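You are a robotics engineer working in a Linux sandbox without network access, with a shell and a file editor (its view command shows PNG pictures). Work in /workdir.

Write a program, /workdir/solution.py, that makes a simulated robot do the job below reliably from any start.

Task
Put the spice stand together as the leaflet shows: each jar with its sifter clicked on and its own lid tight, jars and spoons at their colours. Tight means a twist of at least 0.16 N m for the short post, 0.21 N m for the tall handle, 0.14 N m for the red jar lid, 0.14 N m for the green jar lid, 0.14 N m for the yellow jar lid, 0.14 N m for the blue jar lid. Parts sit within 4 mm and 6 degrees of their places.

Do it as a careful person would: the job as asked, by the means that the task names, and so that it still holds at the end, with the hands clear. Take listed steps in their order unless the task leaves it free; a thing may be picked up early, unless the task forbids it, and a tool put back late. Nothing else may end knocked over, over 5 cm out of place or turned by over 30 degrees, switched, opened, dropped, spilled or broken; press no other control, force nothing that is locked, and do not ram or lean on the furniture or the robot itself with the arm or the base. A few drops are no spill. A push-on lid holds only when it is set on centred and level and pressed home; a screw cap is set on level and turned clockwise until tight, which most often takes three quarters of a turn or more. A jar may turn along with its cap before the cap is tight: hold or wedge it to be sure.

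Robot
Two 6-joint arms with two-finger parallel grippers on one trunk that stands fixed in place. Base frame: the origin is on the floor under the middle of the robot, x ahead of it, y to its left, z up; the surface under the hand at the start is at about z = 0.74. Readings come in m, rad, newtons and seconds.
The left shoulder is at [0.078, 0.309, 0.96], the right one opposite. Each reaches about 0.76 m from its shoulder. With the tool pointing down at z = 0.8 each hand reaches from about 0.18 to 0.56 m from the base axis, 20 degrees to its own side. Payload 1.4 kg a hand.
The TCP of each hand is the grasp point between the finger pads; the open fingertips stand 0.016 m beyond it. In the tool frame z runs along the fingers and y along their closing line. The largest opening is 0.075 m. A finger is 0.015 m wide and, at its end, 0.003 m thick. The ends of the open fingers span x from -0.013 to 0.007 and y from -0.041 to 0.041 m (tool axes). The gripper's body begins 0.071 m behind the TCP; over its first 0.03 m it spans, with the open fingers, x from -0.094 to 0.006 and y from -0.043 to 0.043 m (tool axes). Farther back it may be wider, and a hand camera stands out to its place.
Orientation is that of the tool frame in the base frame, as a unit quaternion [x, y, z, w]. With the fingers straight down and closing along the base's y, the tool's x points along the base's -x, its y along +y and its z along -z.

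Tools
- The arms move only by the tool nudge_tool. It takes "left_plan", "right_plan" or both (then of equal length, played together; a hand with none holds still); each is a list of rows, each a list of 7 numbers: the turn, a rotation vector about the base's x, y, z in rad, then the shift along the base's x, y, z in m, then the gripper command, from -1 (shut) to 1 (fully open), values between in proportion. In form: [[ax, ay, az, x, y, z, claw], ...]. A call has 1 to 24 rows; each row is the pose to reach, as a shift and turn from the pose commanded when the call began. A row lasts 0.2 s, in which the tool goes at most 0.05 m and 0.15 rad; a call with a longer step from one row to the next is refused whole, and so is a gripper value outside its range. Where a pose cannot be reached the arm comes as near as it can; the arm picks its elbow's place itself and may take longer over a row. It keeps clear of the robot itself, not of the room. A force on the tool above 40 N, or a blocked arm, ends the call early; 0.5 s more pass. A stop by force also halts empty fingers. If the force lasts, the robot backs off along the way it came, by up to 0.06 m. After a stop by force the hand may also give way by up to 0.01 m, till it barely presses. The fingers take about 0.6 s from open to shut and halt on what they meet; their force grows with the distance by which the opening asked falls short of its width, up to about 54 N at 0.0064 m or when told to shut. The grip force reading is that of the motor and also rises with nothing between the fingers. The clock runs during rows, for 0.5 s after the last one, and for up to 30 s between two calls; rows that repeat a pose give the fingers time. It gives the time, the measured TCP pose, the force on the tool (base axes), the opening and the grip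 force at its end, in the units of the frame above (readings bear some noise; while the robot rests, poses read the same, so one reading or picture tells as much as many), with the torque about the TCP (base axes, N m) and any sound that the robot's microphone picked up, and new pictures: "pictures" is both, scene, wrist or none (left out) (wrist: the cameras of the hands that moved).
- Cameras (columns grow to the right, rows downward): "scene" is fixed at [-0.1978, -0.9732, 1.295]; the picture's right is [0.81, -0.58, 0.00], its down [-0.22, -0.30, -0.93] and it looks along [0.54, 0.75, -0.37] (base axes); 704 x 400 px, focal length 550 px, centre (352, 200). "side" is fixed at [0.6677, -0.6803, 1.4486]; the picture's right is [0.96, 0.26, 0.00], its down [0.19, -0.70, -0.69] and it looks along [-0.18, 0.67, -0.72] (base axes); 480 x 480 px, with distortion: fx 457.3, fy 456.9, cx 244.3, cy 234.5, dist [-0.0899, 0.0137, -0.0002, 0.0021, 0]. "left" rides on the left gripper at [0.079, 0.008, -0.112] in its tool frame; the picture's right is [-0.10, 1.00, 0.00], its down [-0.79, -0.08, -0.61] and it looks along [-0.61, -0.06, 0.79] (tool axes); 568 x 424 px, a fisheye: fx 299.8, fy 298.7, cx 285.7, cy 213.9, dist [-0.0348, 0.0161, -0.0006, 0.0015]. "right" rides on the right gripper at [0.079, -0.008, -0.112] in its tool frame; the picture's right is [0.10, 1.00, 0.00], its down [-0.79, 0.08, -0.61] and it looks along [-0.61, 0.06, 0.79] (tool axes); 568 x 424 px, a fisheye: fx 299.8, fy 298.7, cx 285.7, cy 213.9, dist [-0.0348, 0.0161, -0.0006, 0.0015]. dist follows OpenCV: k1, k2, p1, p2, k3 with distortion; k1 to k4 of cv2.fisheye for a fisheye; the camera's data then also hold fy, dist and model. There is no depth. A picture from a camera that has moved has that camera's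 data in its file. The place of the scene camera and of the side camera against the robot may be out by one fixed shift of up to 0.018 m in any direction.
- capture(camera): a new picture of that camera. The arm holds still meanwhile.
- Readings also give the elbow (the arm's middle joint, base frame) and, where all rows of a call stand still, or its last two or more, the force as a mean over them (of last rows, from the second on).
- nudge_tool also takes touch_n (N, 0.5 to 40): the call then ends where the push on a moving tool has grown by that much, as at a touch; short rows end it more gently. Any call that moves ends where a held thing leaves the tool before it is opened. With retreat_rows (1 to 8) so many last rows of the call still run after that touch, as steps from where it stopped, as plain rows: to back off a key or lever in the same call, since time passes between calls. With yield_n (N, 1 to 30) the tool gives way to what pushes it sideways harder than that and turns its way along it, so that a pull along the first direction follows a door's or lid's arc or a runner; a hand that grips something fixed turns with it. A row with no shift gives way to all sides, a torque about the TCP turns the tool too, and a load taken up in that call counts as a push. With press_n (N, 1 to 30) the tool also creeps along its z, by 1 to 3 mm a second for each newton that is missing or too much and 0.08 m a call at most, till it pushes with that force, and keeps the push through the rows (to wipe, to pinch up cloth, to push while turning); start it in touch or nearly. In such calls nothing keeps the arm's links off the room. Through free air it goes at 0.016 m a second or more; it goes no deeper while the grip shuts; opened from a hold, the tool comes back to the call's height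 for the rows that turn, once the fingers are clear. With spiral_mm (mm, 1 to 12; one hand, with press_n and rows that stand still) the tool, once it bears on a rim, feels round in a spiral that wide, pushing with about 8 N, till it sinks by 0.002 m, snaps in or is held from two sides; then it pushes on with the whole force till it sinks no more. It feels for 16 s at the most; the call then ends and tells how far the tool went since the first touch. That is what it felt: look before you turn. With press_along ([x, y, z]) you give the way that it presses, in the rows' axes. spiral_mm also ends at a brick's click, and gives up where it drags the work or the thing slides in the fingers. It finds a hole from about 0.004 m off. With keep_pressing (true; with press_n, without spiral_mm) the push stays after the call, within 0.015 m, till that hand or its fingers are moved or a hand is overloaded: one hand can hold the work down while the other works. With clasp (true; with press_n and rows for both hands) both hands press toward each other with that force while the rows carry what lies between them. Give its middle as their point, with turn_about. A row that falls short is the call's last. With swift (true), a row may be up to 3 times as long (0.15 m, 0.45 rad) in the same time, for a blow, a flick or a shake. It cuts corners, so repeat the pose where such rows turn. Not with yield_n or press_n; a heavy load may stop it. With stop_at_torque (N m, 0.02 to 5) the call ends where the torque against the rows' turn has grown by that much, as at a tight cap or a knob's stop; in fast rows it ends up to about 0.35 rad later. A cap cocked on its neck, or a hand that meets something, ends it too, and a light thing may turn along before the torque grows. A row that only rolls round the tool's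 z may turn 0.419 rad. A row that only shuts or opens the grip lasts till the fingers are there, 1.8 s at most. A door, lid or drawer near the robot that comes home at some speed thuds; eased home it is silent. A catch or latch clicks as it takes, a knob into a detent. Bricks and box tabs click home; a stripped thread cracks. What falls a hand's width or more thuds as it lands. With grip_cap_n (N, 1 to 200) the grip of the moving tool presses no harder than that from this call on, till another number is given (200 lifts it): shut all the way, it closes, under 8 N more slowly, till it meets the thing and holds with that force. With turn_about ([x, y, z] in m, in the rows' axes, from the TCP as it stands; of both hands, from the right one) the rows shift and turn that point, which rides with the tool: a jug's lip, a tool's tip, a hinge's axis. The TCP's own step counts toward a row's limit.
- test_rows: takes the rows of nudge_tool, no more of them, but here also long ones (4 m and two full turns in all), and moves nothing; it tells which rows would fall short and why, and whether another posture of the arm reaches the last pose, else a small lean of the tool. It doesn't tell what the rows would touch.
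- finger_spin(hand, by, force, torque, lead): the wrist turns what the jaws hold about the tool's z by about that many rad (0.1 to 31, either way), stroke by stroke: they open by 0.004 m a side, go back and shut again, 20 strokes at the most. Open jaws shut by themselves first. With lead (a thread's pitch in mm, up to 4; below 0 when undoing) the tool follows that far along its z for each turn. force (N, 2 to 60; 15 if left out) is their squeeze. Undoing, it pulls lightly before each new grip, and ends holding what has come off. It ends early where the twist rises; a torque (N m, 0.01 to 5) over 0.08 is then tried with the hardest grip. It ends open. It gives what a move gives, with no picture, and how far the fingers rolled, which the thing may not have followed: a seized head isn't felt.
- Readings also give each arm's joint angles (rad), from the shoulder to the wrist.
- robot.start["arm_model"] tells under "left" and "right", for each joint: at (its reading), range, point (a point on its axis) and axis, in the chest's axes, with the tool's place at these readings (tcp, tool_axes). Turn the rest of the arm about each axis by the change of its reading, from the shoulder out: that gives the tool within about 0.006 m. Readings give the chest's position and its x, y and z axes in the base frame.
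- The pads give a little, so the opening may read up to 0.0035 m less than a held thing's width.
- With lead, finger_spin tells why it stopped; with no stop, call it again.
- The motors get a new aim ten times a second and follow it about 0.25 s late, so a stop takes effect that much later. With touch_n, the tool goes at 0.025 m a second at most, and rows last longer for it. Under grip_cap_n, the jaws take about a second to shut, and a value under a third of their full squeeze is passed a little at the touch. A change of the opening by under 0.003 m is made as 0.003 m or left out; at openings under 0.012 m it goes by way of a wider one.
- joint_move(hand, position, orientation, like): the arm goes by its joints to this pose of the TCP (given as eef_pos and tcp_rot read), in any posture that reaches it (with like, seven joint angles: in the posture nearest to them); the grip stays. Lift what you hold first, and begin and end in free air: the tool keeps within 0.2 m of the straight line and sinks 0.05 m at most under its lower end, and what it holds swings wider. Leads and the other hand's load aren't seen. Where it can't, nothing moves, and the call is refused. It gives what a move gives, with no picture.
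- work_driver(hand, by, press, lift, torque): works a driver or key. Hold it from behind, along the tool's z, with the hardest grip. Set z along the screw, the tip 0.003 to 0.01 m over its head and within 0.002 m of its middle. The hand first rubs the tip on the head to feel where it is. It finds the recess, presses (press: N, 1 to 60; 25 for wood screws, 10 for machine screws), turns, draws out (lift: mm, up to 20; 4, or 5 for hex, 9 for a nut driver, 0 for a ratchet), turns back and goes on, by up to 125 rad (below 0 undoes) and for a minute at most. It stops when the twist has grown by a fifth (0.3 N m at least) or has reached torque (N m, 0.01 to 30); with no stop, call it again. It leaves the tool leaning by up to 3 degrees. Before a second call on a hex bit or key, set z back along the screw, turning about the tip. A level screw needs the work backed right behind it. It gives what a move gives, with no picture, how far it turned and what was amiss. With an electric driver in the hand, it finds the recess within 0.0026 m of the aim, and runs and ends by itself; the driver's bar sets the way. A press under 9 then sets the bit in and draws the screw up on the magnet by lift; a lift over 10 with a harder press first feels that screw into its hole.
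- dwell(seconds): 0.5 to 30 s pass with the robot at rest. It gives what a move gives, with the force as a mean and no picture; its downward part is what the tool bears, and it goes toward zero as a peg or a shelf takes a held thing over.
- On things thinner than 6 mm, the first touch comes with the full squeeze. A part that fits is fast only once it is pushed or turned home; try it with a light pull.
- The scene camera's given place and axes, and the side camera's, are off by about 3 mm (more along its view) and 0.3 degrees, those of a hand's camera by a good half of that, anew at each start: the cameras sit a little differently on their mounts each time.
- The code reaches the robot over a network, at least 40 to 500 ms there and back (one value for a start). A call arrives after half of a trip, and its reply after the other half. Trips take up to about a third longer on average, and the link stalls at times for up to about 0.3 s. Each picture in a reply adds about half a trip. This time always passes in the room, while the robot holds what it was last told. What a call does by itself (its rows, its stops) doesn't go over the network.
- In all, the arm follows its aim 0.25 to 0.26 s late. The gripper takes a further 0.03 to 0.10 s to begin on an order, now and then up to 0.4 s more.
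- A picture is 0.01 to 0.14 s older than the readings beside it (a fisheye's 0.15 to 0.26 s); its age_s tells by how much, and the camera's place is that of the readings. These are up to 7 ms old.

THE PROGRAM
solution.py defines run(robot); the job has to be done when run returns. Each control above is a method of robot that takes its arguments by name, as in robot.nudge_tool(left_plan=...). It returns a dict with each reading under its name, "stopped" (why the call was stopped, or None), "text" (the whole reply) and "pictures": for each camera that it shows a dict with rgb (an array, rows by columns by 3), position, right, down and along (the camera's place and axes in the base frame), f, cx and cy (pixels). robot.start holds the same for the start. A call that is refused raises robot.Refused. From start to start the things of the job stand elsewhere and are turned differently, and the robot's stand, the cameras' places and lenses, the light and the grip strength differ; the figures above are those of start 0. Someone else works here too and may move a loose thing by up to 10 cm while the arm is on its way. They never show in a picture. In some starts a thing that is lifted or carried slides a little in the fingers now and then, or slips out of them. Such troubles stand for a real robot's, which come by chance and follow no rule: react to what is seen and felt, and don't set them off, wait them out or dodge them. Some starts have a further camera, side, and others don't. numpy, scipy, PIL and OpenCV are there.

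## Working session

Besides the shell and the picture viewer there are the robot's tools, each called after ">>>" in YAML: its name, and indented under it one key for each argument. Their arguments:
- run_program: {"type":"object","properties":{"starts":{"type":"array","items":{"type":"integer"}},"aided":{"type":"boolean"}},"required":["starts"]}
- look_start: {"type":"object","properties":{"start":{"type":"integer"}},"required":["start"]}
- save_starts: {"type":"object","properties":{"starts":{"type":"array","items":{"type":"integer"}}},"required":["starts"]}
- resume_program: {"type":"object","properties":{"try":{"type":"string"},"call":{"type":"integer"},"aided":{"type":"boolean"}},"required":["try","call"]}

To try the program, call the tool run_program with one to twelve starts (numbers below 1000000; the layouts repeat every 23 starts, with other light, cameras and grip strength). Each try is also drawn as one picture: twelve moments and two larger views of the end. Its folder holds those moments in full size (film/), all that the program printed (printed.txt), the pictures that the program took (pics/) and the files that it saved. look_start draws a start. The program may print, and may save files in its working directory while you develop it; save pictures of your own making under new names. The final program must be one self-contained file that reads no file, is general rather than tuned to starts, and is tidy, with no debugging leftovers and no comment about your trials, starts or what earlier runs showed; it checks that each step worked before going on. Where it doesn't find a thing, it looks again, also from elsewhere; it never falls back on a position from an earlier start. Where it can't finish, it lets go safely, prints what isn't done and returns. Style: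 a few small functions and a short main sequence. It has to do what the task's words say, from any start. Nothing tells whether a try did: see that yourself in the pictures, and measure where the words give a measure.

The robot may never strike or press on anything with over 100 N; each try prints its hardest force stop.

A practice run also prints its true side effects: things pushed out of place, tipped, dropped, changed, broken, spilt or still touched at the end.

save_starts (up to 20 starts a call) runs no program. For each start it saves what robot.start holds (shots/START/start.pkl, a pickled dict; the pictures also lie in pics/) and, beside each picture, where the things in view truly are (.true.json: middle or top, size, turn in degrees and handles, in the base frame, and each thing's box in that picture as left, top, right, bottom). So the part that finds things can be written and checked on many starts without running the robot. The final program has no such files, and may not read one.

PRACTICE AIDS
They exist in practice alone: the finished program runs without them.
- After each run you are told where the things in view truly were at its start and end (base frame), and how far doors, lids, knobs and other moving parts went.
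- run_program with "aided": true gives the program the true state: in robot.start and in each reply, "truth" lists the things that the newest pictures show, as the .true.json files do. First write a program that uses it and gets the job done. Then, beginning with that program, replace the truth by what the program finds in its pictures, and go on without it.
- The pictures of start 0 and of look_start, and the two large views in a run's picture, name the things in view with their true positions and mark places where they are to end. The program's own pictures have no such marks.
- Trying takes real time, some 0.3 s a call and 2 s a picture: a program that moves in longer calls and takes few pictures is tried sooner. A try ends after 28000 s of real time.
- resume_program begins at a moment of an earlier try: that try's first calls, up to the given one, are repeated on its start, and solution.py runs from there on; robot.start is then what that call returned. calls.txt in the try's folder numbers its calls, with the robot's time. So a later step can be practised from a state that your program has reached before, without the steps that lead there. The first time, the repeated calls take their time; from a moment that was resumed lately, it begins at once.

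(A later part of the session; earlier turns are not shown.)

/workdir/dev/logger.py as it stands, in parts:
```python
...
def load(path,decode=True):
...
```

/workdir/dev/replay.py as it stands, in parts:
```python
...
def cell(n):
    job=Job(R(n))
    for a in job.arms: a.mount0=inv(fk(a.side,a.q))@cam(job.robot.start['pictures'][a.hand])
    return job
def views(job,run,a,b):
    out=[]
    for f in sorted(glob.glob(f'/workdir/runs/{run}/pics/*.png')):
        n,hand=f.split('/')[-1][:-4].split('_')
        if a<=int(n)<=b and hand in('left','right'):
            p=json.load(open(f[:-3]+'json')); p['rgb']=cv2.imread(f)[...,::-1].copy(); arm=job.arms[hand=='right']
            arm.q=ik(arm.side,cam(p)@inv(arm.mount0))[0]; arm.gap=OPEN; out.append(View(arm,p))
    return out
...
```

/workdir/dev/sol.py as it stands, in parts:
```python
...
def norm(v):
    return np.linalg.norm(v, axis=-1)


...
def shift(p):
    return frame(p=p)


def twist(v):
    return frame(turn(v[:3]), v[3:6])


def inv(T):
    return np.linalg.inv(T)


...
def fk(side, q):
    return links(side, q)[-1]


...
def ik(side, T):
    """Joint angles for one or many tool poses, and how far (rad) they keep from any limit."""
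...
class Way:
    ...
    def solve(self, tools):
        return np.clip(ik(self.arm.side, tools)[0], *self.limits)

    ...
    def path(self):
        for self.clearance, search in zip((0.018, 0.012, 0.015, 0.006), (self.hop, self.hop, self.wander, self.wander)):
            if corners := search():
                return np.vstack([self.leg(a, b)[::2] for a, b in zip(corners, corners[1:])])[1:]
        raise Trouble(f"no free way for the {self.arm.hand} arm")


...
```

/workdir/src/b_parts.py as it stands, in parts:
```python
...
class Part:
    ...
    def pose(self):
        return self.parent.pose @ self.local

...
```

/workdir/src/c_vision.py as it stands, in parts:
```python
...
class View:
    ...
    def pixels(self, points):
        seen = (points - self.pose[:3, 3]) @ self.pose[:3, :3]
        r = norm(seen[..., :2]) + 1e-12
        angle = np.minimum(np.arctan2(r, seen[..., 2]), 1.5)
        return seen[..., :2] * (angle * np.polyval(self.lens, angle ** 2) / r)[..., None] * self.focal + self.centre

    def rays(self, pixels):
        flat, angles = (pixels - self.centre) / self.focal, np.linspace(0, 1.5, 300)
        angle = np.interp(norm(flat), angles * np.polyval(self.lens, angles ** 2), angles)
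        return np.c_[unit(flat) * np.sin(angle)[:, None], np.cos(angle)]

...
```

```bash
cd /workdir && cat src/a_geometry.py src/e_arm.py
```

```text
"""Puts the spice stand together: post, plate, handle, jars, sifters, lids, spoons."""
from collections import namedtuple
from functools import cache

import cv2
import numpy as np
from scipy.spatial import ConvexHull
from scipy.spatial.transform import Rotation

# ---------------------------------------------------------------- geometry

X, Y, Z = np.eye(3)
TABLE = 0.74
MM = 0.001


def norm(v):
    return np.linalg.norm(v, axis=-1)


def unit(v):
    return v / np.maximum(norm(v), 1e-12)[..., None]


def turn(v):
    v = np.asarray(v, float)
    return Rotation.from_rotvec(v.reshape(-1, 3)).as_matrix().reshape(v.shape[:-1] + (3, 3))


def rotvec(R):
    return Rotation.from_matrix(R[..., :3, :3]).as_rotvec()


def frame(R=np.eye(3), p=np.zeros(3)):
    T = np.zeros(np.broadcast_shapes(np.shape(R)[:-2], np.shape(p)[:-1]) + (4, 4))
    T[..., :3, :3], T[..., :3, 3], T[..., 3, 3] = R, p, 1
    return T


def about(axis, angle):
    return frame(turn(np.multiply.outer(angle, axis)))


def shift(p):
    return frame(p=p)


def twist(v):
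    return frame(turn(v[:3]), v[3:6])


def inv(T):
    return np.linalg.inv(T)


def apply(T, points):
    return points @ np.swapaxes(T[..., :3, :3], -1, -2) + (T[:3, 3] if T.ndim == 2 else T[..., None, :3, 3])


def polar(radius, angle):
    return np.stack([radius * np.cos(angle), radius * np.sin(angle), 0 * radius * angle], -1)


def circle(n):
    return np.arange(n) * 2 * np.pi / n


def adjoint(T):
    """Maps a small turn and shift in the frame T to the same motion in the base frame."""
    R = T[:3, :3]
    return np.block([[R, np.zeros((3, 3))], [np.cross(T[:3, 3], R.T).T, R]])


def tool_pose(p, yaw=0.0, pitch=0.0, roll=0.0):
    """The tool at p, leaning by pitch from straight down toward the heading yaw."""
    return shift(p) @ about(Z, yaw) @ about(Y, np.pi - pitch) @ about(Z, roll)


# ---------------------------------------------------------------- kinematics

LIMITS = np.array([[-2.58, 3.01], [-1.53, 2.05], [0.035, 3.05], [-1.535, 1.535], [0.035, 3.10], [-2.06, 2.06]])


def shoulder(side):
    return np.array([0.06, 0.3 * side, 0.96])


def links(side, q):
    """The frames of the six joints and of the tool, for one or many sets of joint angles."""
    steps = [shift(shoulder(side)) @ about(Z, -side * q[..., 0]),
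             shift(0.02 * X) @ about(Y, q[..., 1]),
             shift(0.264 * Z) @ about(Y, q[..., 2] - np.pi / 2),
             shift([0.245, 0, 0.06]) @ about(Y, q[..., 3] - np.pi / 2),
             shift(-0.074 * Z) @ about(X, side * (q[..., 4] - np.pi / 2)),
             about(Z, side * q[..., 5]),
             about(Y, np.pi) @ shift([0.044, 0, 0.1663])]
    for k in range(1, 7):
        steps[k] = steps[k - 1] @ steps[k]
    return steps


def fk(side, q):
    return links(side, q)[-1]


def screws(side, q):
    """The motion (turn, then shift of the base origin) that each joint gives the tool."""
    chain = links(side, q)
    axes = np.stack([T[..., :3, :3] @ axis for T, axis in zip(chain, (-side * Z, Y, Y, Y, side * X, side * Z))], -1)
    return np.concatenate([axes, np.cross(np.stack([T[..., :3, 3] for T in chain[:6]], -1), axes, axis=-2)], -2)


def jacobian(side, q, point):
    S = screws(side, q)
    return S[..., 3:, :] + np.cross(S[..., :3, :], point[..., None], axis=-2)


def margin(q):
    """How far (rad) the joints keep from their limits."""
    return np.minimum(q - LIMITS[:, 0], LIMITS[:, 1] - q).min(-1)


def ik(side, T):
    """Joint angles for one or many tool poses, and how far (rad) they keep from any limit."""
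    x, z = T[..., :3, 0], T[..., :3, 2]
    hub = T[..., :3, 3] - 0.044 * x - 0.1663 * z - shoulder(side)
    heading = np.arctan2(hub[..., 1], hub[..., 0])
    out, across = polar(1, heading), polar(1, heading + np.pi / 2)
    pitch = np.arctan2((z * out).sum(-1), -z[..., 2])
    swing = np.arcsin(np.clip((z * across).sum(-1), -1, 1))
    unrolled = -np.cos(pitch)[..., None] * out - np.sin(pitch)[..., None] * Z
    roll = np.arctan2((np.cross(unrolled, x) * z).sum(-1), (unrolled * x).sum(-1))
    r = norm(hub[..., :2]) - 0.02 - 0.074 * np.sin(pitch)
    h = hub[..., 2] + 0.074 * np.cos(pitch)
    upper, fore, crook = 0.264, np.hypot(0.245, 0.06), np.arctan2(0.06, 0.245)
    stretch = (r * r + h * h - upper ** 2 - fore ** 2) / (2 * upper * fore)
    bend = np.arccos(np.clip(stretch, -1, 1))
    lift = np.arctan2(r, h) - np.arctan2(fore * np.sin(bend), upper + fore * np.cos(bend))
    q = np.stack([-side * heading, lift, bend + crook, np.pi - pitch - lift - bend - crook,
                  np.pi / 2 + side * swing, -side * roll], -1)
    return q, np.minimum(margin(q), np.where(stretch < 1, 0.4 * bend, 1 - stretch))


# ---------------------------------------------------------------- moving an arm

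GIVE = 1.13 / np.array([80, 80, 80, 10, 10, 10])            # rad between a joint and its aim for each N m
DRAG = np.array([5, 16, 9, 8, 9, 6]) / 1000                 # rad by which a moving motor trails its aim
BACKLASH = np.array([2.5, 0.9, 0.3, 0.3, 1.3, 0.7]) / 1000  # rad by which a moving link trails its motor
OPEN = 75 * MM


class Trouble(Exception):
    """A step did not go as planned."""


def stride(A, B):
    """The way from one pose to another, in the longest rows that the robot takes."""
    return np.maximum(norm(B[..., :3, 3] - A[..., :3, 3]) / 0.045, norm(rotvec(inv(A) @ B)) / 0.135)


def between(A, B, count):
    """Poses on the straight line from A to B."""
    share = np.arange(1, count + 1)[:, None] / count
    return frame(A[:3, :3] @ turn(share * rotvec(inv(A) @ B)), A[:3, 3] + share * (B - A)[:3, 3])


class Arm:
    """One arm. Its true joint angles differ from the readings q by the backlash and by the calibration in error."""
    parent = None

    def __init__(self, robot, hand):
        self.robot, self.hand, self.side = robot, hand, 1 if hand == "left" else -1
        self.error, self.lean, self.seen_at = np.zeros(24), np.zeros(6), np.full(6, 9.0)
        self.q, self.bias, self.opening, self.load = None, np.zeros(6), OPEN, None
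        self.width, self.origin, self.snapped = 0, None, False
        self.read(robot.start)
        self.aim = self.q

    def read(self, reply):
        q = np.delete(reply[self.hand + "_joint angles"], 2)
        point = fk(self.side, q)[:3, 3]
        J = jacobian(self.side, q, point)
        q = q + J.T @ np.linalg.solve(J @ J.T + 0.15 ** 2 * np.eye(3), reply[self.hand + "_eef_pos"] - point)
        if self.q is not None:
            self.lean = np.clip(self.lean + (q - self.q) / BACKLASH, -1, 1)
        self.q, self.gap, self.reply = q, reply[self.hand + "_finger_gap"], reply
        self.snapped |= any(line.startswith("heard") and "snap" in line for line in reply["text"].splitlines())

    def fade(self, q):
        return np.exp(-norm(q - self.seen_at) / 0.4)

    def slack(self, q):
        """How the calibration changes the joint angles in this posture."""
        lever = jacobian(self.side, q, apply(fk(self.side, q), np.array([-0.04, 0, -0.1])))[2]
        return np.hstack([np.eye(6), np.diag(lever), np.eye(6) * self.fade(q)])

    def offset(self, q):
        return self.slack(q) @ self.error[:18]

    @property
    def joints(self):
        return self.q - self.lean * BACKLASH + self.offset(self.q)

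    @property
    def pose(self):
        return fk(self.side, self.joints)

    def reset(self):
        """Makes the joints aim at where they are."""
        pose = fk(self.side, self.q)
        try:
            self.read(self.robot.joint_move(hand=self.hand, position=pose[:3, 3].tolist(),
                                            orientation=Rotation.from_matrix(pose[:3, :3]).as_quat().tolist(),
                                            like=np.insert(self.q, 2, 0).tolist()))
            self.aim = ik(self.side, pose)[0]
        except self.robot.Refused:
            self.aim = self.q

    def send(self, aims, openings=None, pictures="none", **options):
        """Plays the joints' aims as rows. Gives the reason for a stop, if there was one."""
        rows, last = [], self.aim
        for q, opening in zip(np.clip(aims, *LIMITS.T), openings or [self.opening] * len(aims)):
            count = int(1.1 * stride(fk(self.side, last), fk(self.side, q)) + 1)
            rows += [[*step, 2 * opening / OPEN - 1] for step in np.linspace(last, q, count + 1)[1:]]
            last, self.opening = q, opening
        for batch in np.array_split(rows, (len(rows) + 23) // 24):
            start, poses = fk(self.side, self.aim), fk(self.side, batch[:, :6])
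            plan = np.c_[rotvec(poses[:, :3, :3] @ start[:3, :3].T), (poses - start)[:, :3, 3], batch[:, 6]]
            self.read(self.robot.nudge_tool(**{self.hand + "_plan": plan.tolist()}, pictures=pictures, **options))
            if reason := self.reply["stopped"] or "out of reach" * ("out of reach" in self.reply["text"]):
                self.reset()
                return reason
            self.aim = batch[-1, :6]
        return None

    def aims(self, path, pace=np.inf):
        """Aims that lead the joints along a path, ahead of them by their friction and backlash."""
        aims, last, lean = [], self.joints, self.lean
        for q in path:
            lean = np.clip(lean + (q - last) / 0.0007, -1, 1)
            lead = lean * (DRAG + BACKLASH) + self.bias - self.offset(q - self.error[:6])
            count = int(stride(fk(self.side, last), fk(self.side, q)) / pace + 1)
            aims += list(np.linspace(last, q, count + 1)[1:] + lead)
            last = q
        return aims

    def drive(self, path, pace=0.9):
        """Goes through free air along a path of the joints, and learns by how much it falls short."""
        aims = self.aims(path, pace)
        if self.send(aims + aims[-1:]):
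            raise Trouble(f"the {self.hand} arm was stopped")
        self.bias = np.clip(self.bias + 0.4 * (path[-1] - self.joints), -0.04, 0.04)

    def glide(self, pose, pace=0.5):
        """Goes straight to a pose."""
        start = self.pose
        self.drive(ik(self.side, between(start, pose, int(stride(start, pose) / 0.4 + 1)))[0], pace)

    def settle(self, pose, point=np.zeros(3), within=0.8 * MM):
        """Glides to a pose, and tries again till a point of the tool frame stands where it should."""
        for k in range(9):
            self.glide(pose, 0.3)
            if norm((apply(self.pose, point) - apply(pose, point)) * [1, 1, 0.4]) < within + (k / 8) ** 2 * 4 * MM:
                return
        raise Trouble(f"the {self.hand} hand does not get where it should")

    def push(self, poses, forces, point=np.zeros(3), pace=0.25, **options):
        """Goes through poses in touch with something, bearing on it with forces at a point of the tool frame."""
        forces = np.broadcast_to(forces, (len(poses), 3))
        path = ik(self.side, np.array(poses))[0]
        aims = [aim + GIVE * (force @ jacobian(self.side, q, apply(pose, point)))
                for aim, q, pose, force in zip(self.aims(path), path, poses, forces)]
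        count = int(stride(fk(self.side, self.aim), fk(self.side, aims[0])) / pace + 1)
        return self.send([*np.linspace(self.aim, aims[0], count + 1)[1:], *aims[1:], aims[-1]], **options)

    @property
    def force(self):
        return np.array(self.reply[self.hand + "_force"])

    def moment(self, axis):
        """The torque that the hand meets about an upright axis through this point."""
        return self.reply[self.hand + "_moment"][2] + np.cross(self.pose[:3, 3] - axis, self.force)[2]

    def relax(self):
        """Stops bearing on anything."""
        self.send([self.q + self.bias] * 2)

    def jaws(self, opening, force=None):
        self.opening = opening
        self.send([self.aim] * 3, **({"grip_cap_n": force} if force else {}))

    def picture(self):
        self.send([self.aim], pictures="wrist")
        return View(self, self.reply["pictures"][self.hand])
```

```bash
cd /workdir && cat src/d_scene.py; cat dev/t_pnp.py; cat dev/replay.py
```

```text
# ---------------------------------------------------------------- what the robot knows

DEG = np.pi / 180
ARM_SPREAD = np.r_[np.array([0.5, 0.7, 0.7, 1.3, 1.4, 3]) * DEG,      # joint offsets
                   np.array([0, 1, 1, 5, 5, 0]) * DEG,                # sag per metre of lever
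                   np.array([0.1, 0.1, 0.1, 0.2, 0.2, 0.25]) * DEG,   # what differs from posture to posture
                   np.full(3, 0.25 * DEG), np.full(3, 1.5 * MM)]      # the camera on its mount
CLUES = {"base": [("white", 45, BASE_TOP * Z, 3)],      # shade, size of its patch, where it is on the part, tries
         "plate": [("blue", 22, HOLES["blue"] + PLATE_TOP * Z, 6)],
         "lid": [(None, 14, 20 * MM * Z, 4)],
         "sifter": [("white", 11, 9 * MM * Z, 6)],
         "jar": [(None, 16, 55 * MM * Z, 4)],
         "spoon": [(None, 12, 65 * MM * Z, 4)],
         "handle": [("wood", 14, 48 * MM * Z, 12)],
         "post": [("wood", 11, 25 * MM * Z, 14), ("white", 5, 50 * MM * Z, 6)]}
CELL = 4 * MM
GRID = np.stack(np.meshgrid(np.arange(0.1, 0.9, CELL), np.arange(-0.6, 0.6, CELL), [0], indexing="ij"), -1)[:, :, 0]


def cells(points):
    """Columns and rows of points in the GRID."""
    return np.rint((points - GRID[0, 0])[..., 1::-1] / CELL).astype(np.int32)


def around(point, radius):
    """The area of the GRID about a point."""
    return norm((GRID - point)[..., :2]) < radius


def sigma(tilt, yaw, slide, height):
    return np.array([tilt * DEG, tilt * DEG, yaw * DEG, slide * MM, slide * MM, height * MM])


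class Table:
    parent, slot = None, slice(0, 6)

    def __init__(self):
        self.local = shift([0.5, 0, TABLE])

    @property
    def pose(self):
        return self.local

    def spot(self, xy, yaw=0.0):
        """The pose on the table top under this point."""
        return self.pose @ shift([*(xy[:2] - self.pose[:2, 3]), 0]) @ about(Z, yaw)


class Scene:
    """The arms' calibration and the poses of all parts, kept by one Kalman filter."""

    def __init__(self, arms):
        self.arms, self.table = arms, Table()
        self.base, self.plate, self.post, self.handle = (Part(k) for k in ("base", "plate", "post", "handle"))
        self.jars, self.lids, self.spoons = ([Part(k, c) for c in COLOURS] for k in ("jar", "lid", "spoon"))
        self.sifters = [Part("sifter") for _ in COLOURS]
        self.all = [self.base, self.plate, *self.lids, *self.jars, *self.spoons, *self.sifters, self.handle, self.post]
        self.steps = [[self.post], [self.plate], [self.handle], self.jars, self.sifters, self.lids, self.spoons]
        seats = [(self.post, self.base, BASE_TOP * Z), (self.plate, self.post, POST_TOP * Z),
                 (self.handle, self.post, (POST_TOP + PLATE_TOP) * Z)]
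        for c, jar, sifter, lid, spoon in zip(COLOURS, *self.steps[3:]):
            seats += [(jar, self.plate, HOLES[c] - POST_TOP * Z), (spoon, self.plate, SOCKETS[c] - POST_TOP * Z),
                      (sifter, jar, SIFTER_FOOT * Z), (lid, jar, LID_FOOT * Z)]
        for part, holder, place in seats:
            part.holder, part.seat = holder, shift(place)
        for k, arm in enumerate(arms):
            arm.slot = slice(6 + 24 * k, 30 + 24 * k)
        for k, part in enumerate(self.all):
            part.slot = slice(54 + 6 * k, 60 + 6 * k)
        self.spread = np.diag(np.r_[sigma(0.05, 1, 10, 2), ARM_SPREAD, ARM_SPREAD, np.zeros(6 * len(self.all))] ** 2)

    @property
    def known(self):
        return [part for part in self.all if part.found]

    def put(self, part, pose, parent, doubt, at=None):
        """Says where a part is and what it rests on or is held by."""
        part.parent, part.local, part.lost = parent, inv(parent.pose) @ pose, False
        self.spread[part.slot] = self.spread[:, part.slot] = 0
        self.loosen(part, doubt, at)

    def loosen(self, part, doubt, at=None):
        """Allows for a motion of the part, given in the frame at."""
        root = adjoint(inv(part.pose) @ (shift(part.middle) if at is None else at)) * doubt
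        self.spread[part.slot, part.slot] += root @ root.T

    def jostle(self, part):
        """Allows for the play of a seated part and of all that bears it, after it has been pushed on."""
        plays = {"jar": sigma(0.3, 0, 1.2, 0), "plate": sigma(0.1, 2, 0.3, 0), "base": sigma(0, 0, 0.5, 0)}
        if part.seated:
            self.loosen(part, sigma(0.2, 0, 0.05, 0.7))
        while (part := part.holder) and part.found:
            self.loosen(part, plays.get(part.kind, np.zeros(6)))

    def influence(self, thing):
        """How the filter's state moves a part or a hand, in the base frame."""
        S = np.zeros((6, len(self.spread)))
        if thing in self.arms:
            S[:, thing.slot][:, :18] = screws(thing.side, thing.q) @ thing.slack(thing.q)
        elif thing:
            S = self.influence(thing.parent)
            S[:, thing.slot] = adjoint(thing.pose)
        return S

    def seen_from(self, view, part):
        """How the filter's state moves a part against the camera, in the part's frame."""
        S, arm = self.influence(part), view.arm
        S[:, arm.slot] -= np.c_[screws(arm.side, view.q) @ arm.slack(view.q), adjoint(view.pose)]
        S = adjoint(inv(part.pose)) @ S
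        S[2] *= not part.round
        return S

    def correct(self, H, miss, noise):
        gain = np.linalg.solve(H @ self.spread @ H.T + noise, H @ self.spread).T
        step = gain @ miss
        self.spread -= gain @ H @ self.spread
        self.spread = (self.spread + self.spread.T) / 2
        for arm in self.arms:
            arm.error = arm.error + step[arm.slot]
        for thing in self.known + [self.table]:
            thing.local = thing.local @ twist(step[thing.slot])

    def rods(self, but=None):
        return np.vstack([np.zeros((0, 9))] + [part.rods() for part in self.known if part is not but])

    def measure(self, view, part, enough=0.5):
        """Fits one part to a picture. Gives the share of its edges that were found, or None if that tells nothing."""
        S, others = self.seen_from(view, part), self.rods(but=part)
        spread, step = S @ self.spread @ S.T, np.zeros(6)
        for narrow in (1, 0.2, 0):
            outline = Outline(view, part, part.pose @ twist(step), others)
            if len(outline) < 14:
                return None
            if narrow:
                step = step + best_step([outline], spread * narrow)
        offset, found = outline.edges()
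        J = np.einsum("mi,mij->mj", outline.normal, outline.slope)
        miss, sight = offset + J @ step, apply(inv(part.pose), view.pose[:3, 3])
        scale = view.focal[0] / norm(sight) * MM
        same = 4 if part.parent in self.arms else 1     # a held part shows the same errors in each picture
        shared = np.c_[np.full(len(J), 0.3 + 0.12 * scale), 0.25 * outline.normal, 0.003 * same * J[:, 3:] @ sight,
                       J @ adjoint(shift(part.height / 2 * Z)) * sigma(0.25 * same, 0.2 * same, 0.12, 0.12)]
        model, trust = J @ spread @ J.T + shared @ shared.T, found * 1.0
        for width in (2.0, 1.2, 0.9, 0.9):
            noise = (0.6 + 0.15 * scale) ** 2 / (trust + 1e-6)
            left = noise * np.linalg.solve(model + np.diag(noise), miss)
            trust = found / (1 + (left / width / (0.8 + 0.15 * scale)) ** 2) ** 2
        support = (trust > 0.3).mean()
        if support >= enough:
            self.correct(J @ S, miss, shared @ shared.T + np.diag(noise))
            view.place()
        elif outline.share < 0.4:
            return None
        return support

    def absorb(self, view, first=None):
        """Takes in all that a picture shows. Gives, for each part in sight, the share of its edges found."""
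        arm = view.arm
        fade, local = arm.fade(view.q), arm.slot.start + np.arange(12, 18)
        self.spread[local] *= fade
        self.spread[:, local] *= fade
        self.spread[local, local] += ARM_SPREAD[12:18] ** 2 * (1.1 - fade ** 2)
        arm.error[12:18] *= fade
        arm.seen_at = view.q
        view.place()
        support = {}
        for part in sorted(self.known, key=lambda p: (p.kind in ("post", "handle", "jar"), p is first)):
            if norm(part.middle - view.pose[:3, 3]) < 0.5:
                share = self.measure(view, part)
                if part in (first, self.base, self.plate) and share is not None and share < 0.5:
                    share = self.catch(view, part)
                if share is not None:
                    support[part] = share
        if self.plate.seated and self.plate in support:
            support[self.base] = max(support.get(self.base, 0), support[self.plate])
        return support

    def catch(self, view, part):
        """Fits a part that may have shifted more than was allowed for. A mounted plate shifts with the base."""
        mover = self.base if part is self.plate and part.seated else part
        free = mover.parent is not self.table or not mover.round
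        for doubt, enough in ((sigma(1.5 * free, 3, 1.5, free), 0.5), (sigma(5 * free, 10, 4, 3 * free), 0.55)):
            spread = self.spread.copy()
            self.loosen(mover, doubt)
            if (share := self.measure(view, part, enough) or 0) >= enough:
                return share
            self.spread = spread
        return self.measure(view, part, 0.36)

    def calibrate(self, views):
        """Finds the joints' offsets from spots that several pictures show alike."""
        sift, features, pairs = cv2.SIFT_create(500, contrastThreshold=0.03), [], []
        for view in views:
            grey = cv2.cvtColor(view.rgb, cv2.COLOR_RGB2GRAY)
            bright = cv2.erode((cv2.blur(grey, (7, 7)) > 60).astype(np.uint8), np.ones((5, 5)))
            bright[int(0.75 * len(grey)):] = 0
            spots, looks = sift.detectAndCompute(grey, bright)
            if len(spots) > 10:
                rays = view.rays(np.array([s.pt for s in spots]) - 0.25)
                pairs += [(views.index(view), k, *rays[a.queryIdx], *others[a.trainIdx])
                          for k, others, their in features for a, b in cv2.BFMatcher().knnMatch(looks, their, 2)
                          if a.distance < 0.7 * b.distance]
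                features.append((views.index(view), rays, looks))
        pairs = np.array(pairs)
        scale = np.tile(ARM_SPREAD * (np.arange(24) // 6 != 2), 2)
        free = np.flatnonzero(scale)

        def misses(x):
            for arm, error in zip(self.arms, (np.eye(48)[:, free] @ x * scale).reshape(2, 24)):
                arm.error = error
            for view in views:
                view.place()
            A, B = np.array([view.pose for view in views])[pairs[:, :2].T.astype(int)]
            a, b = (np.einsum("nij,nj->ni", T[:, :3, :3], pairs[:, k:k + 3]) for T, k in ((A, 2), (B, 5)))
            line = unit(A[:, :3, 3] - B[:, :3, 3])
            return (np.cross(a, b) * line).sum(1) / np.hypot(norm(np.cross(line, a)), norm(np.cross(line, b)))

        x = np.zeros(len(free))
        for width in (0.06, 0.03, 0.015, 0.008, 0.005, 0.004):
            miss = misses(x)
            J = np.transpose([(misses(x + 0.01 * step) - miss) * 100 for step in np.eye(len(x))])
            weight = 1 / (1 + (miss / width) ** 2) ** 2
            weight *= 60 / weight.sum() / 0.003 ** 2
            spread = np.linalg.inv(J.T * weight @ J + np.eye(len(x)))
            x = x - spread @ (J.T * weight @ miss + x)
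        misses(x)
        self.spread[np.ix_(free + 6, free + 6)] = spread * np.outer(scale[free], scale[free])

    def clues(self, part, views, area, shade, size, height, count):
        """The likeliest places for a patch of this shade, in a top view made from all pictures."""
        points = GRID + height * Z
        total, seen = np.zeros((2, *GRID.shape[:2]), np.float32)
        for view in views:
            picture = view.shades[..., SHADES.index(shade)].astype(np.float32) / 255
            if shade == "wood":
                picture = cv2.erode(picture, np.ones((5, 5))) * norm(view.edges[1].astype(np.float32)) / 127
            free = (view.shades[..., SHADES.index("lit")] > 200).astype(np.uint8)
            free[int(0.62 * len(free)):] = 0
            for other in self.known:
                if other is not part:
                    hull = cv2.convexHull(view.pixels(apply(other.pose, other.shape.skin)).astype(np.int32))
                    cv2.fillConvexPoly(free, hull, 0)
            pixels = view.pixels(points).astype(np.float32)
            free = cv2.remap(cv2.erode(free, np.ones((7, 7))), pixels, None, cv2.INTER_NEAREST)
            weight = (norm(points - view.pose[:3, 3]) / 0.3) ** -3 * free
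            total += weight * cv2.remap(picture, pixels, None, cv2.INTER_LINEAR)
            seen += weight
        top = total / (seen + 0.1)
        heat = cv2.GaussianBlur(top, (0, 0), size / 4) - (0.8 + 1 / size) * cv2.GaussianBlur(top, (0, 0), size / 1.8)
        heat[~area], places = -1, []
        for _ in range(count):
            places.append(points.reshape(-1, 3)[heat.argmax()])
            heat[norm(points - places[-1]) < max(2.2 * size, 25) * MM] = -1
        return places

    def rate(self, part, pose, views, doubt):
        """Moves a supposed pose onto the edges of several pictures. Gives the evidence, which has to come
        from all sides of the part, and the better pose."""
        others = self.rods(but=part)
        outlines = [o for o in (Outline(view, part, pose, others, 40) for view in views) if len(o) > 8]
        if not outlines:
            return 0.0, pose
        root = adjoint(inv(pose) @ shift(apply(pose, part.height / 2 * Z))) * doubt
        root[2] *= not part.round
        step = best_step(outlines, root @ root.T)
        evidence = np.concatenate([o.match(step[None], 1)[0] for o in outlines])
        rows = np.vstack([o.rows for o in outlines])
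        sides = (rows[:, 1] > 0) + 2 * np.minimum(rows[:, 2] / part.height * 3, 2).astype(int) * (pose[2, 2] < 0.7)
        counts = np.bincount(sides)
        means = np.maximum(np.bincount(sides, evidence) + 0.3, 0.3) / (counts + 4)
        return np.exp(np.average(np.log(means), weights=np.minimum(counts, 12))), pose @ twist(step)

    def guesses(self, part, views, area, rest):
        """Rough fits of a part in this rest at all likely places, each with the views that show it best."""
        lying = rest[2, 2] < 0.7
        for shade, size, mark, count in CLUES[part.kind]:
            mark = apply(rest, mark)
            height = self.table.pose[2, 3] + mark[2]
            for place in self.clues(part, views, area, shade or part.colour, size, height, count):
                near = sorted((v for v in views if v.shows(place[None] + 0.01 * Z, self.rods(but=part))[0]),
                              key=lambda v: norm(v.pose[:3, 3] - place))[:5]
                slide = 18 if lying and part.height > 0.08 else min(size, 13)
                for yaw in circle(12 if lying or not part.round else 1):
                    pose = self.table.spot(place, yaw) @ shift(mark * [-1, -1, 0]) @ rest
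                    yield *self.rate(part, pose, near[:3], sigma(0, 10, slide, 0)), near

    def find(self, part, views, area, ruled_out=()):
        """Searches the pictures for a loose part within an area of the GRID. Gives the evidence and the pose."""
        def merit(guess):
            evidence, pose, _ = guess
            new = all(norm(apply(pose, part.height / 2 * Z) - place) > 0.03 for place in ruled_out)
            return evidence * (new and not (part.wooden and self.overlaps(part, pose)))

        found = [guess for rest in part.attitudes() for guess in self.guesses(part, views, area, rest)]
        for doubt, keep in ((sigma(0, 6, 6, 0), 16), (sigma(0, 3, 2, 0), 8), (sigma(0, 1, 1, 0), 3)):
            doubt = doubt + sigma(3, 0, 0, 2) * (part.kind == "plate")
            found = sorted(found, key=merit, reverse=True)[:keep]
            found = [(*self.rate(part, self.settled(part, pose), near, doubt), near) for _, pose, near in found]
        evidence, pose, _ = max(found, key=merit)
        return evidence, self.settled(part, pose)

    def overlaps(self, part, pose):
        """Whether a part at this pose would reach into another."""
        skin = apply(pose, part.shape.skin)
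        return any(other.distance(skin).min() < -5 * MM for other in self.known
                   if other is not part and norm(other.middle - skin[0]) < other.reach + 2 * part.reach)

    def best_fit(self, part, poses, views, doubts):
        """Moves supposed poses onto the edges of the pictures, in ever smaller steps. Gives the likeliest."""
        for doubt in doubts:
            evidence, poses = zip(*(self.rate(part, pose, views, doubt) for pose in poses))
        return poses[np.argmax(evidence)]

    def settled(self, part, pose):
        """The nearest pose in which a loose part rests on the table."""
        if part.kind == "plate":
            return pose
        axis = pose[:3, 2]
        spot = self.table.spot(apply(pose, part.height / 2 * Z), np.arctan2(-axis[1], -axis[0]))
        return spot @ part.rest(axis[2] < 0.7)
"""where a picture was truly taken, from points triangulated in other pictures"""
import sys; sys.path[:0]=['/workdir/dev']
from replay import *
from scipy.optimize import least_squares
run,ck=sys.argv[1:3]; ns=list(map(int,sys.argv[3:]))
job=cell(4); old=pickle.load(open(f'/workdir/runs/{run}/{ck}.pkl','rb'))[0]
for a,b in zip(job.arms,old.arms):
    a.error=b.error.copy(); a.error[12:18]=0; print(np.degrees(a.error[:12]))
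V=[views(job,run,n,n)[0] for n in ns]
sift=cv2.SIFT_create(1500,contrastThreshold=.02); F=[]
for v in V:
    g=cv2.cvtColor(v.rgb,cv2.COLOR_RGB2GRAY); m=cv2.erode((cv2.blur(g,(7,7))>60).astype(np.uint8),np.ones((5,5))); k,d=sift.detectAndCompute(g,m); F.append((np.array([s.pt for s in k])-.25,d))
def match(i,j): return {a.queryIdx:a.trainIdx for a,b in cv2.BFMatcher().knnMatch(F[i][1],F[j][1],2) if a.distance<.7*b.distance}
m1,m2=match(0,1),match(0,2); P=[];U=[]
for k in set(m1)&set(m2):
    A=np.zeros((3,3));b=np.zeros(3); rs=[]
    for v,px in((V[0],F[0][0][k]),(V[1],F[1][0][m1[k]])):
        d=v.pose[:3,:3]@v.rays(px[None])[0]; M=np.eye(3)-np.outer(d,d); A+=M; b+=M@v.pose[:3,3]
    p=np.linalg.solve(A,b)
    if norm(V[0].pixels(p[None])[0]-F[0][0][k])<3: P.append(p);U.append(F[2][0][m2[k]])
P,U=np.array(P),np.array(U); v=V[2]; T=v.pose.copy(); print(len(P),'miss',np.median(U-v.pixels(P),0)); print(np.c_[P,U-v.pixels(P)][::max(1,len(P)//8)])
"""Views rebuilt from a run's saved pictures"""
import sys,json,glob,pickle; sys.path[:0]=['/workdir/dev','/workdir']
from sol import *
np.set_printoptions(precision=3,suppress=True,linewidth=200)
class R:
    Refused=KeyError
    def __init__(s,n): s.start=pickle.load(open(f'/workdir/shots/{n}/start.pkl','rb'))
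def cam(p): return frame(Rotation.from_matrix(np.transpose([p[k] for k in('right','down','along')])).as_matrix(),p['position'])
def cell(n):
    job=Job(R(n))
    for a in job.arms: a.mount0=inv(fk(a.side,a.q))@cam(job.robot.start['pictures'][a.hand])
    return job
def views(job,run,a,b):
    out=[]
    for f in sorted(glob.glob(f'/workdir/runs/{run}/pics/*.png')):
        n,hand=f.split('/')[-1][:-4].split('_')
        if a<=int(n)<=b and hand in('left','right'):
            p=json.load(open(f[:-3]+'json')); p['rgb']=cv2.imread(f)[...,::-1].copy(); arm=job.arms[hand=='right']
            arm.q=ik(arm.side,cam(p)@inv(arm.mount0))[0]; arm.gap=OPEN; out.append(View(arm,p))
    return out
def survey(job,V):
    job.tour=lambda:V; job.find_wooden=lambda p,v:None
    for a in job.arms: a.reset=lambda:None
    job.survey()
```

```bash
cd /workdir && ls runs/055_start142/ | head -30; ls runs/055_start142/pics | grep png | sed -n 1,200p | tr '\n' ' '; sed -n 1,60p src/c_vision.py
```

```text
calls.txt
ck_0056s.pkl
ck_0579.pkl
ck_0625.pkl
ck_0729.pkl
ck_0765.pkl
ck_0767.pkl
ck_0769.pkl
ck_0806.pkl
ck_0876.pkl
ck_0878.pkl
ck_0880.pkl
ck_0917.pkl
ck_0919.pkl
ck_0921.pkl
ck_0959.pkl
film
film.png
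log.txt
pics
printed.txt
solution.py
v
000_left.png 000_right.png 000_scene.png 000_side.png 006_left.png 008_left.png 011_left.png 013_left.png 016_left.png 018_left.png 022_left.png 025_left.png 029_right.png 031_right.png 034_right.png 036_right.png 039_right.png 041_right.png 045_right.png 048_right.png 052_left.png 056_right.png 060_left.png 063_left.png 067_right.png 072_left.png 075_left.png 077_left.png 079_left.png 082_left.png 084_left.png 086_left.png 090_left.png 092_left.png 096_right.png 098_right.png 1001_left.png 1003_left.png 1006_right.png 1008_right.png 100_right.png 1010_right.png 1013_right.png 1015_right.png 1017_right.png 1020_right.png 1022_right.png 103_right.png 105_right.png 107_right.png 111_right.png 113_right.png 117_left.png 119_left.png 121_left.png 128_left.png 131_left.png 134_left.png 140_left.png 146_right.png 148_right.png 151_right.png 156_right.png 160_right.png 162_right.png 168_right.png 172_left.png 174_left.png 176_left.png 180_left.png 183_left.png 185_left.png 191_left.png 193_left.png 196_left.png 198_left.png 200_left.png 209_left.png 211_left.png 213_left.png 215_left.png 220_left.png 222_left.png 224_left.png 230_left.png 234_right.png 236_right.png 239_right.png 241_right.png 245_right.png 247_right.png 249_right.png 256_right.png 258_right.png 260_right.png 264_right.png 266_right.png 268_right.png 275_right.png 279_right.png 281_right.png 284_right.png 287_right.png 292_right.png 299_right.png 302_left.png 304_left.png 306_left.png 308_left.png 310_left.png 312_left.png 316_left.png 318_left.png 321_right.png 323_right.png 325_right.png 327_right.png 329_right.png 331_right.png 335_right.png 337_right.png 340_right.png 342_right.png 344_right.png 346_right.png 353_right.png 357_left.png 359_left.png 361_left.png 363_left.png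 365_left.png 368_left.png 371_left.png 373_left.png 376_right.png 378_right.png 380_right.png 382_right.png 384_right.png 386_right.png 390_right.png 392_right.png 395_right.png 397_right.png 399_right.png 402_right.png 409_right.png 413_left.png 415_left.png 417_left.png 419_left.png 421_left.png 423_left.png 425_left.png 428_left.png 431_right.png 433_right.png 435_right.png 437_right.png 439_right.png 441_right.png 443_right.png 445_right.png 449_right.png 451_right.png 453_right.png 457_right.png 463_right.png 467_left.png 469_left.png 471_left.png 474_left.png 476_left.png 478_left.png 480_left.png 482_left.png 485_right.png 487_right.png 489_right.png 491_right.png 493_right.png 495_right.png 497_right.png 500_right.png 503_right.png 505_right.png 507_right.png 510_right.png 516_right.png 520_left.png 522_left.png 525_left.png 527_left.png 529_left.png 531_left.png 534_left.png 536_left.png 539_right.png 541_right.png 543_right.png 

# ---------------------------------------------------------------- pictures

def soft(x):
    return np.clip(np.maximum(0.5 + x, 0.15 + 0.1 * x), 0, 1)


def shade_maps(rgb):
    """How well each pixel fits each of the SHADES, from 0 to 255."""
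    r, g, b = cv2.split(np.log(cv2.GaussianBlur(rgb.astype(np.float32), (0, 0), 0.8) + 8))
    warm, deep, lit = r - g, g - b, soft((np.maximum(np.maximum(r, g), b) - 3.7) / 0.4)
    maps = [soft((0.11 - warm) / 0.1) * soft((deep - 0.3) / 0.15),
            soft((deep - 2.5 * warm - 0.25) / 0.3) * soft((warm - 0.06) / 0.1),
            soft((-0.15 - deep) / 0.25),
            soft((warm - 0.62) / 0.2),
            soft((0.17 - np.abs(warm)) / 0.1) * soft((0.28 - np.abs(deep)) / 0.15),
            soft((0.2 - np.abs(warm - 0.34)) / 0.08) * soft((deep - 0.33) / 0.15)
            * soft((0.6 - deep + 2.5 * warm) / 0.3),
            np.ones_like(lit)]
    steel = np.maximum(soft((0.5 - deep) / 0.2), 1 - lit)
    return (np.dstack([shade * lit for shade in maps] + [steel]) * 255).astype(np.uint8)


def lab(rgb):
    return cv2.cvtColor(rgb.astype(np.float32) / 255, cv2.COLOR_RGB2Lab) * np.float32([0.7, 1, 1])


def edge_maps(rgb):
    """Edge direction as a vector of the doubled angle, less the grain around it: one coarse map and one fine."""
    picture = cv2.GaussianBlur(lab(rgb), (0, 0), 0.8)
    gx, gy = (cv2.Sobel(picture, cv2.CV_32F, dx, 1 - dx, scale=1 / 8) for dx in (1, 0))
    edges = np.dstack([(gx * gx - gy * gy).sum(2), 2 * (gx * gy).sum(2)])
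    edges *= 127 / (norm(edges)[..., None] + 3.0)
    edges = np.clip(edges - cv2.blur(edges, (41, 41)), -127, 127)
    return [cv2.GaussianBlur(edges, (0, 0), blur).astype(np.int8) for blur in (2.5, 0.7)]


def hidden(points, eye, rods):
    """Which points have one of the cylinders between them and the eye."""
    reach = norm(eye - points)[:, None]
    sight = (eye - points) / reach
    offset = points[:, None] - rods[:, :3]
    along, climb = (offset * rods[:, 3:6]).sum(-1), sight @ rods[:, 3:6].T + 1e-9
    enter, leave = np.sort([(0.4 * MM - along) / climb, (rods[:, 6] - 0.4 * MM - along) / climb], axis=0)
    enter, leave = np.maximum(enter, 0), np.minimum(leave, reach)
    slope = (offset * sight[:, None]).sum(-1) - along * climb
    t = np.clip(-slope / (1 - climb ** 2 + 1e-9), enter, leave)
    miss = (offset ** 2).sum(-1) - along ** 2 + 2 * t * slope + t * t * (1 - climb ** 2)
    return ((leave > enter) & (miss < np.maximum(rods[:, 8] - 0.5 * MM, 0) ** 2)).any(1)


def screened(points, eye, tool, gap):
    """Which points have the hand between them and the eye."""
    balls = hand_balls(0, gap)[:-7]
    centres, sight = apply(tool, balls[:, :3]) - eye, points - eye
    along = np.minimum(unit(sight) @ centres.T, norm(sight)[:, None])
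    miss = (centres ** 2).sum(1) - 2 * along * (unit(sight) @ centres.T) + along ** 2
    return (miss < (balls[:, 3] * 1.15 + 1.5 * MM) ** 2).any(1)
```

```bash
cd /workdir && cat > dev/t_pnp2.py <<'EOF'
"""fit joint deviations of a test picture from points triangulated in two others"""
import sys; sys.path[:0]=['/workdir/dev']
from replay import *
from scipy.optimize import least_squares
run,ck=sys.argv[1:3]; ns=list(map(int,sys.argv[3:]))
job=cell(4); old=pickle.load(open(f'/workdir/runs/{run}/{ck}.pkl','rb'))[0]
for a,b in zip(job.arms,old.arms):
    a.error=b.error.copy(); a.error[12:18]=0; print(np.degrees(a.error[:12]))
V=[views(job,run,n,n)[0] for n in ns]
sift=cv2.SIFT_create(2500,contrastThreshold=.015); F=[]
for v in V:
    print('q',v.q,'cam',v.pose[:3,3])
    g=cv2.cvtColor(v.rgb,cv2.COLOR_RGB2GRAY); m=cv2.erode((cv2.blur(g,(7,7))>60).astype(np.uint8),np.ones((5,5))); k,d=sift.detectAndCompute(g,m); F.append((np.array([s.pt for s in k])-.25,d))
def match(i,j): return {a.queryIdx:a.trainIdx for a,b in cv2.BFMatcher().knnMatch(F[i][1],F[j][1],2) if a.distance<.75*b.distance}
m1=match(0,1)
for t in range(2,len(V)):
  m2=match(0,t); P=[];U=[]
  for k in set(m1)&set(m2):
    A=np.zeros((3,3));b=np.zeros(3)
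    for v,px in ((V[0],F[0][0][k]),(V[1],F[1][0][m1[k]])):
        d=v.pose[:3,:3]@v.rays(px[None])[0]; M=np.eye(3)-np.outer(d,d); A+=M; b+=M@v.pose[:3,3]
    p=np.linalg.solve(A,b)
    if norm(V[0].pixels(p[None])[0]-F[0][0][k])<3: P.append(p);U.append(F[t][0][m2[k]])
  P,U=np.array(P),np.array(U); v=V[t]; T=v.pose.copy(); print('pic',ns[t],len(P),'miss',np.median(U-v.pixels(P),0))
  def res(x):
    v.pose=shift(x[3:])@T@twist(np.r_[T[:3,:3].T@x[:3],0,0,0]); return (U-v.pixels(P)).ravel()
  r=least_squares(res,np.zeros(6),loss='cauchy',f_scale=2,x_scale=[.01]*3+[.003]*3)
  print(' free: turn deg',np.degrees(r.x[:3]),'shift mm',r.x[3:]*1e3,'med res',np.median(np.abs(r.fun)))
  side=v.arm.side; q0=ik(side,v.tool)[0]; M=inv(fk(side,q0))@T
  def resq(x):
    v.pose=fk(side,q0+x)@M; return np.r_[(U-v.pixels(P)).ravel(),x/.03]
  r=least_squares(resq,np.zeros(6),loss='cauchy',f_scale=2,x_scale=.01)
  print(' joints deg',np.degrees(r.x),'med res',np.median(np.abs(r.fun)))
  v.pose=T
EOF
python3 dev/t_pnp2.py 055_start142 ck_0056s 287 284 292 299; cat runs/055_start142/pics/292_right.json; grep -n "" runs/055_start142/calls.txt | sed -n 1,3p; sed -n 60,110p src/c_vision.py
```

```text
[-1.703 -0.299 -0.031  0.51  -0.53  -3.167  0.    -1.079  0.489 -1.446 -4.279  0.   ]
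[ 0.484 -1.145  0.018 -2.265 -2.     0.634  0.    -1.754 -0.252  2.051 -5.178  0.   ]
q [ 0.36   1.304  1.14  -0.402  1.855  1.662] cam [0.602 0.024 0.822]
q [ 0.665  1.062  0.691  0.738  1.652 -0.77 ] cam [ 0.52  -0.051  0.956]
q [ 0.362  1.61   0.484 -0.071  1.858  1.664] cam [0.647 0.042 0.823]
q [ 0.365  1.278  1.107 -0.376  1.823  1.658] cam [0.604 0.03  0.847]
pic 292 23 miss [-2.301 23.108]
 free: turn deg [0.077 0.275 1.951] shift mm [-4.523 16.117 -3.19 ] med res 0.1547254850576465
 joints deg [ 1.011  1.035 -1.578  0.771 -1.678 -0.685] med res 0.35359046118311
pic 299 32 miss [ 0.969 -3.98 ]
 free: turn deg [ 0.159 -0.375 -0.757] shift mm [ 3.387 -0.47  -2.45 ] med res 0.14988235996440835
 joints deg [-0.052  0.666 -0.689 -0.255  0.652  0.287] med res 0.14515159227282481
{"position": [0.6521, 0.0347, 0.8124], "right": [0.4088, 0.1593, 0.8986], "down": [-0.4734, -0.8048, 0.358], "along": [0.7802, -0.5719, -0.2536], "f": 299.8, "cx": 285.7, "cy": 213.9, "fy": 298.7, "dist": [-0.0348, 0.0161, -0.0006, 0.0015], "model": "fisheye", "age_s": 0.21}1:1 0.9 s joint_move
2:2 1.8 s joint_move
3:3 4.2 s nudge_tool


class View:
    """A picture of a hand's camera, with the arm as it stood."""

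    def __init__(self, arm, picture):
        self.arm, self.q, self.gap = arm, arm.q - arm.lean * BACKLASH, arm.gap
        axes = Rotation.from_matrix(np.transpose([picture[k] for k in ("right", "down", "along")])).as_matrix()
        self.mount = inv(fk(arm.side, arm.q)) @ frame(axes, picture["position"])
        self.focal = np.array([picture["f"], picture["fy"]])
        self.centre = np.array([picture["cx"], picture["cy"]]) - 0.5
        self.lens = [*picture["dist"][::-1], 1]
        self.rgb = picture["rgb"]
        self.size = np.array(self.rgb.shape[1::-1])
        self.shades, self.edges = shade_maps(self.rgb), edge_maps(self.rgb)
        self.place()

    def place(self):
        """Puts the camera where the arm's present calibration has it."""
        self.tool = fk(self.arm.side, self.q + self.arm.offset(self.q))
        self.pose = self.tool @ self.mount @ twist(self.arm.error[18:])

    def pixels(self, points):
        seen = (points - self.pose[:3, 3]) @ self.pose[:3, :3]
        r = norm(seen[..., :2]) + 1e-12
        angle = np.minimum(np.arctan2(r, seen[..., 2]), 1.5)
        return seen[..., :2] * (angle * np.polyval(self.lens, angle ** 2) / r)[..., None] * self.focal + self.centre

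    def rays(self, pixels):
        flat, angles = (pixels - self.centre) / self.focal, np.linspace(0, 1.5, 300)
        angle = np.interp(norm(flat), angles * np.polyval(self.lens, angles ** 2), angles)
        return np.c_[unit(flat) * np.sin(angle)[:, None], np.cos(angle)]

    def shows(self, points, rods=()):
        """Which points lie in the picture with neither the hand nor one of the cylinders in front."""
        pixels, eye = self.pixels(points), self.pose[:3, 3]
        ok = ((pixels > 6) & (pixels < self.size - 7)).all(-1) & (norm((pixels - self.centre) / self.focal) < 0.97)
        ok[ok] = ~screened(points[ok], eye, self.tool, self.gap)
        if len(rods) and ok.any():
            ok[ok] = ~hidden(points[ok], eye, rods)
        return ok


class Outline:
    """The edge points of a part, at a supposed pose, as one view would show them."""

    def __init__(self, view, part, pose, others, most=110):
        rows = part.shape.outline(apply(inv(pose), view.pose[:3, 3]))
        shown = view.shows(apply(pose, rows[:, :3]), np.vstack([part.rods(pose), others]))
        self.view, self.share = view, shown.mean()
        rows = rows[shown]
```

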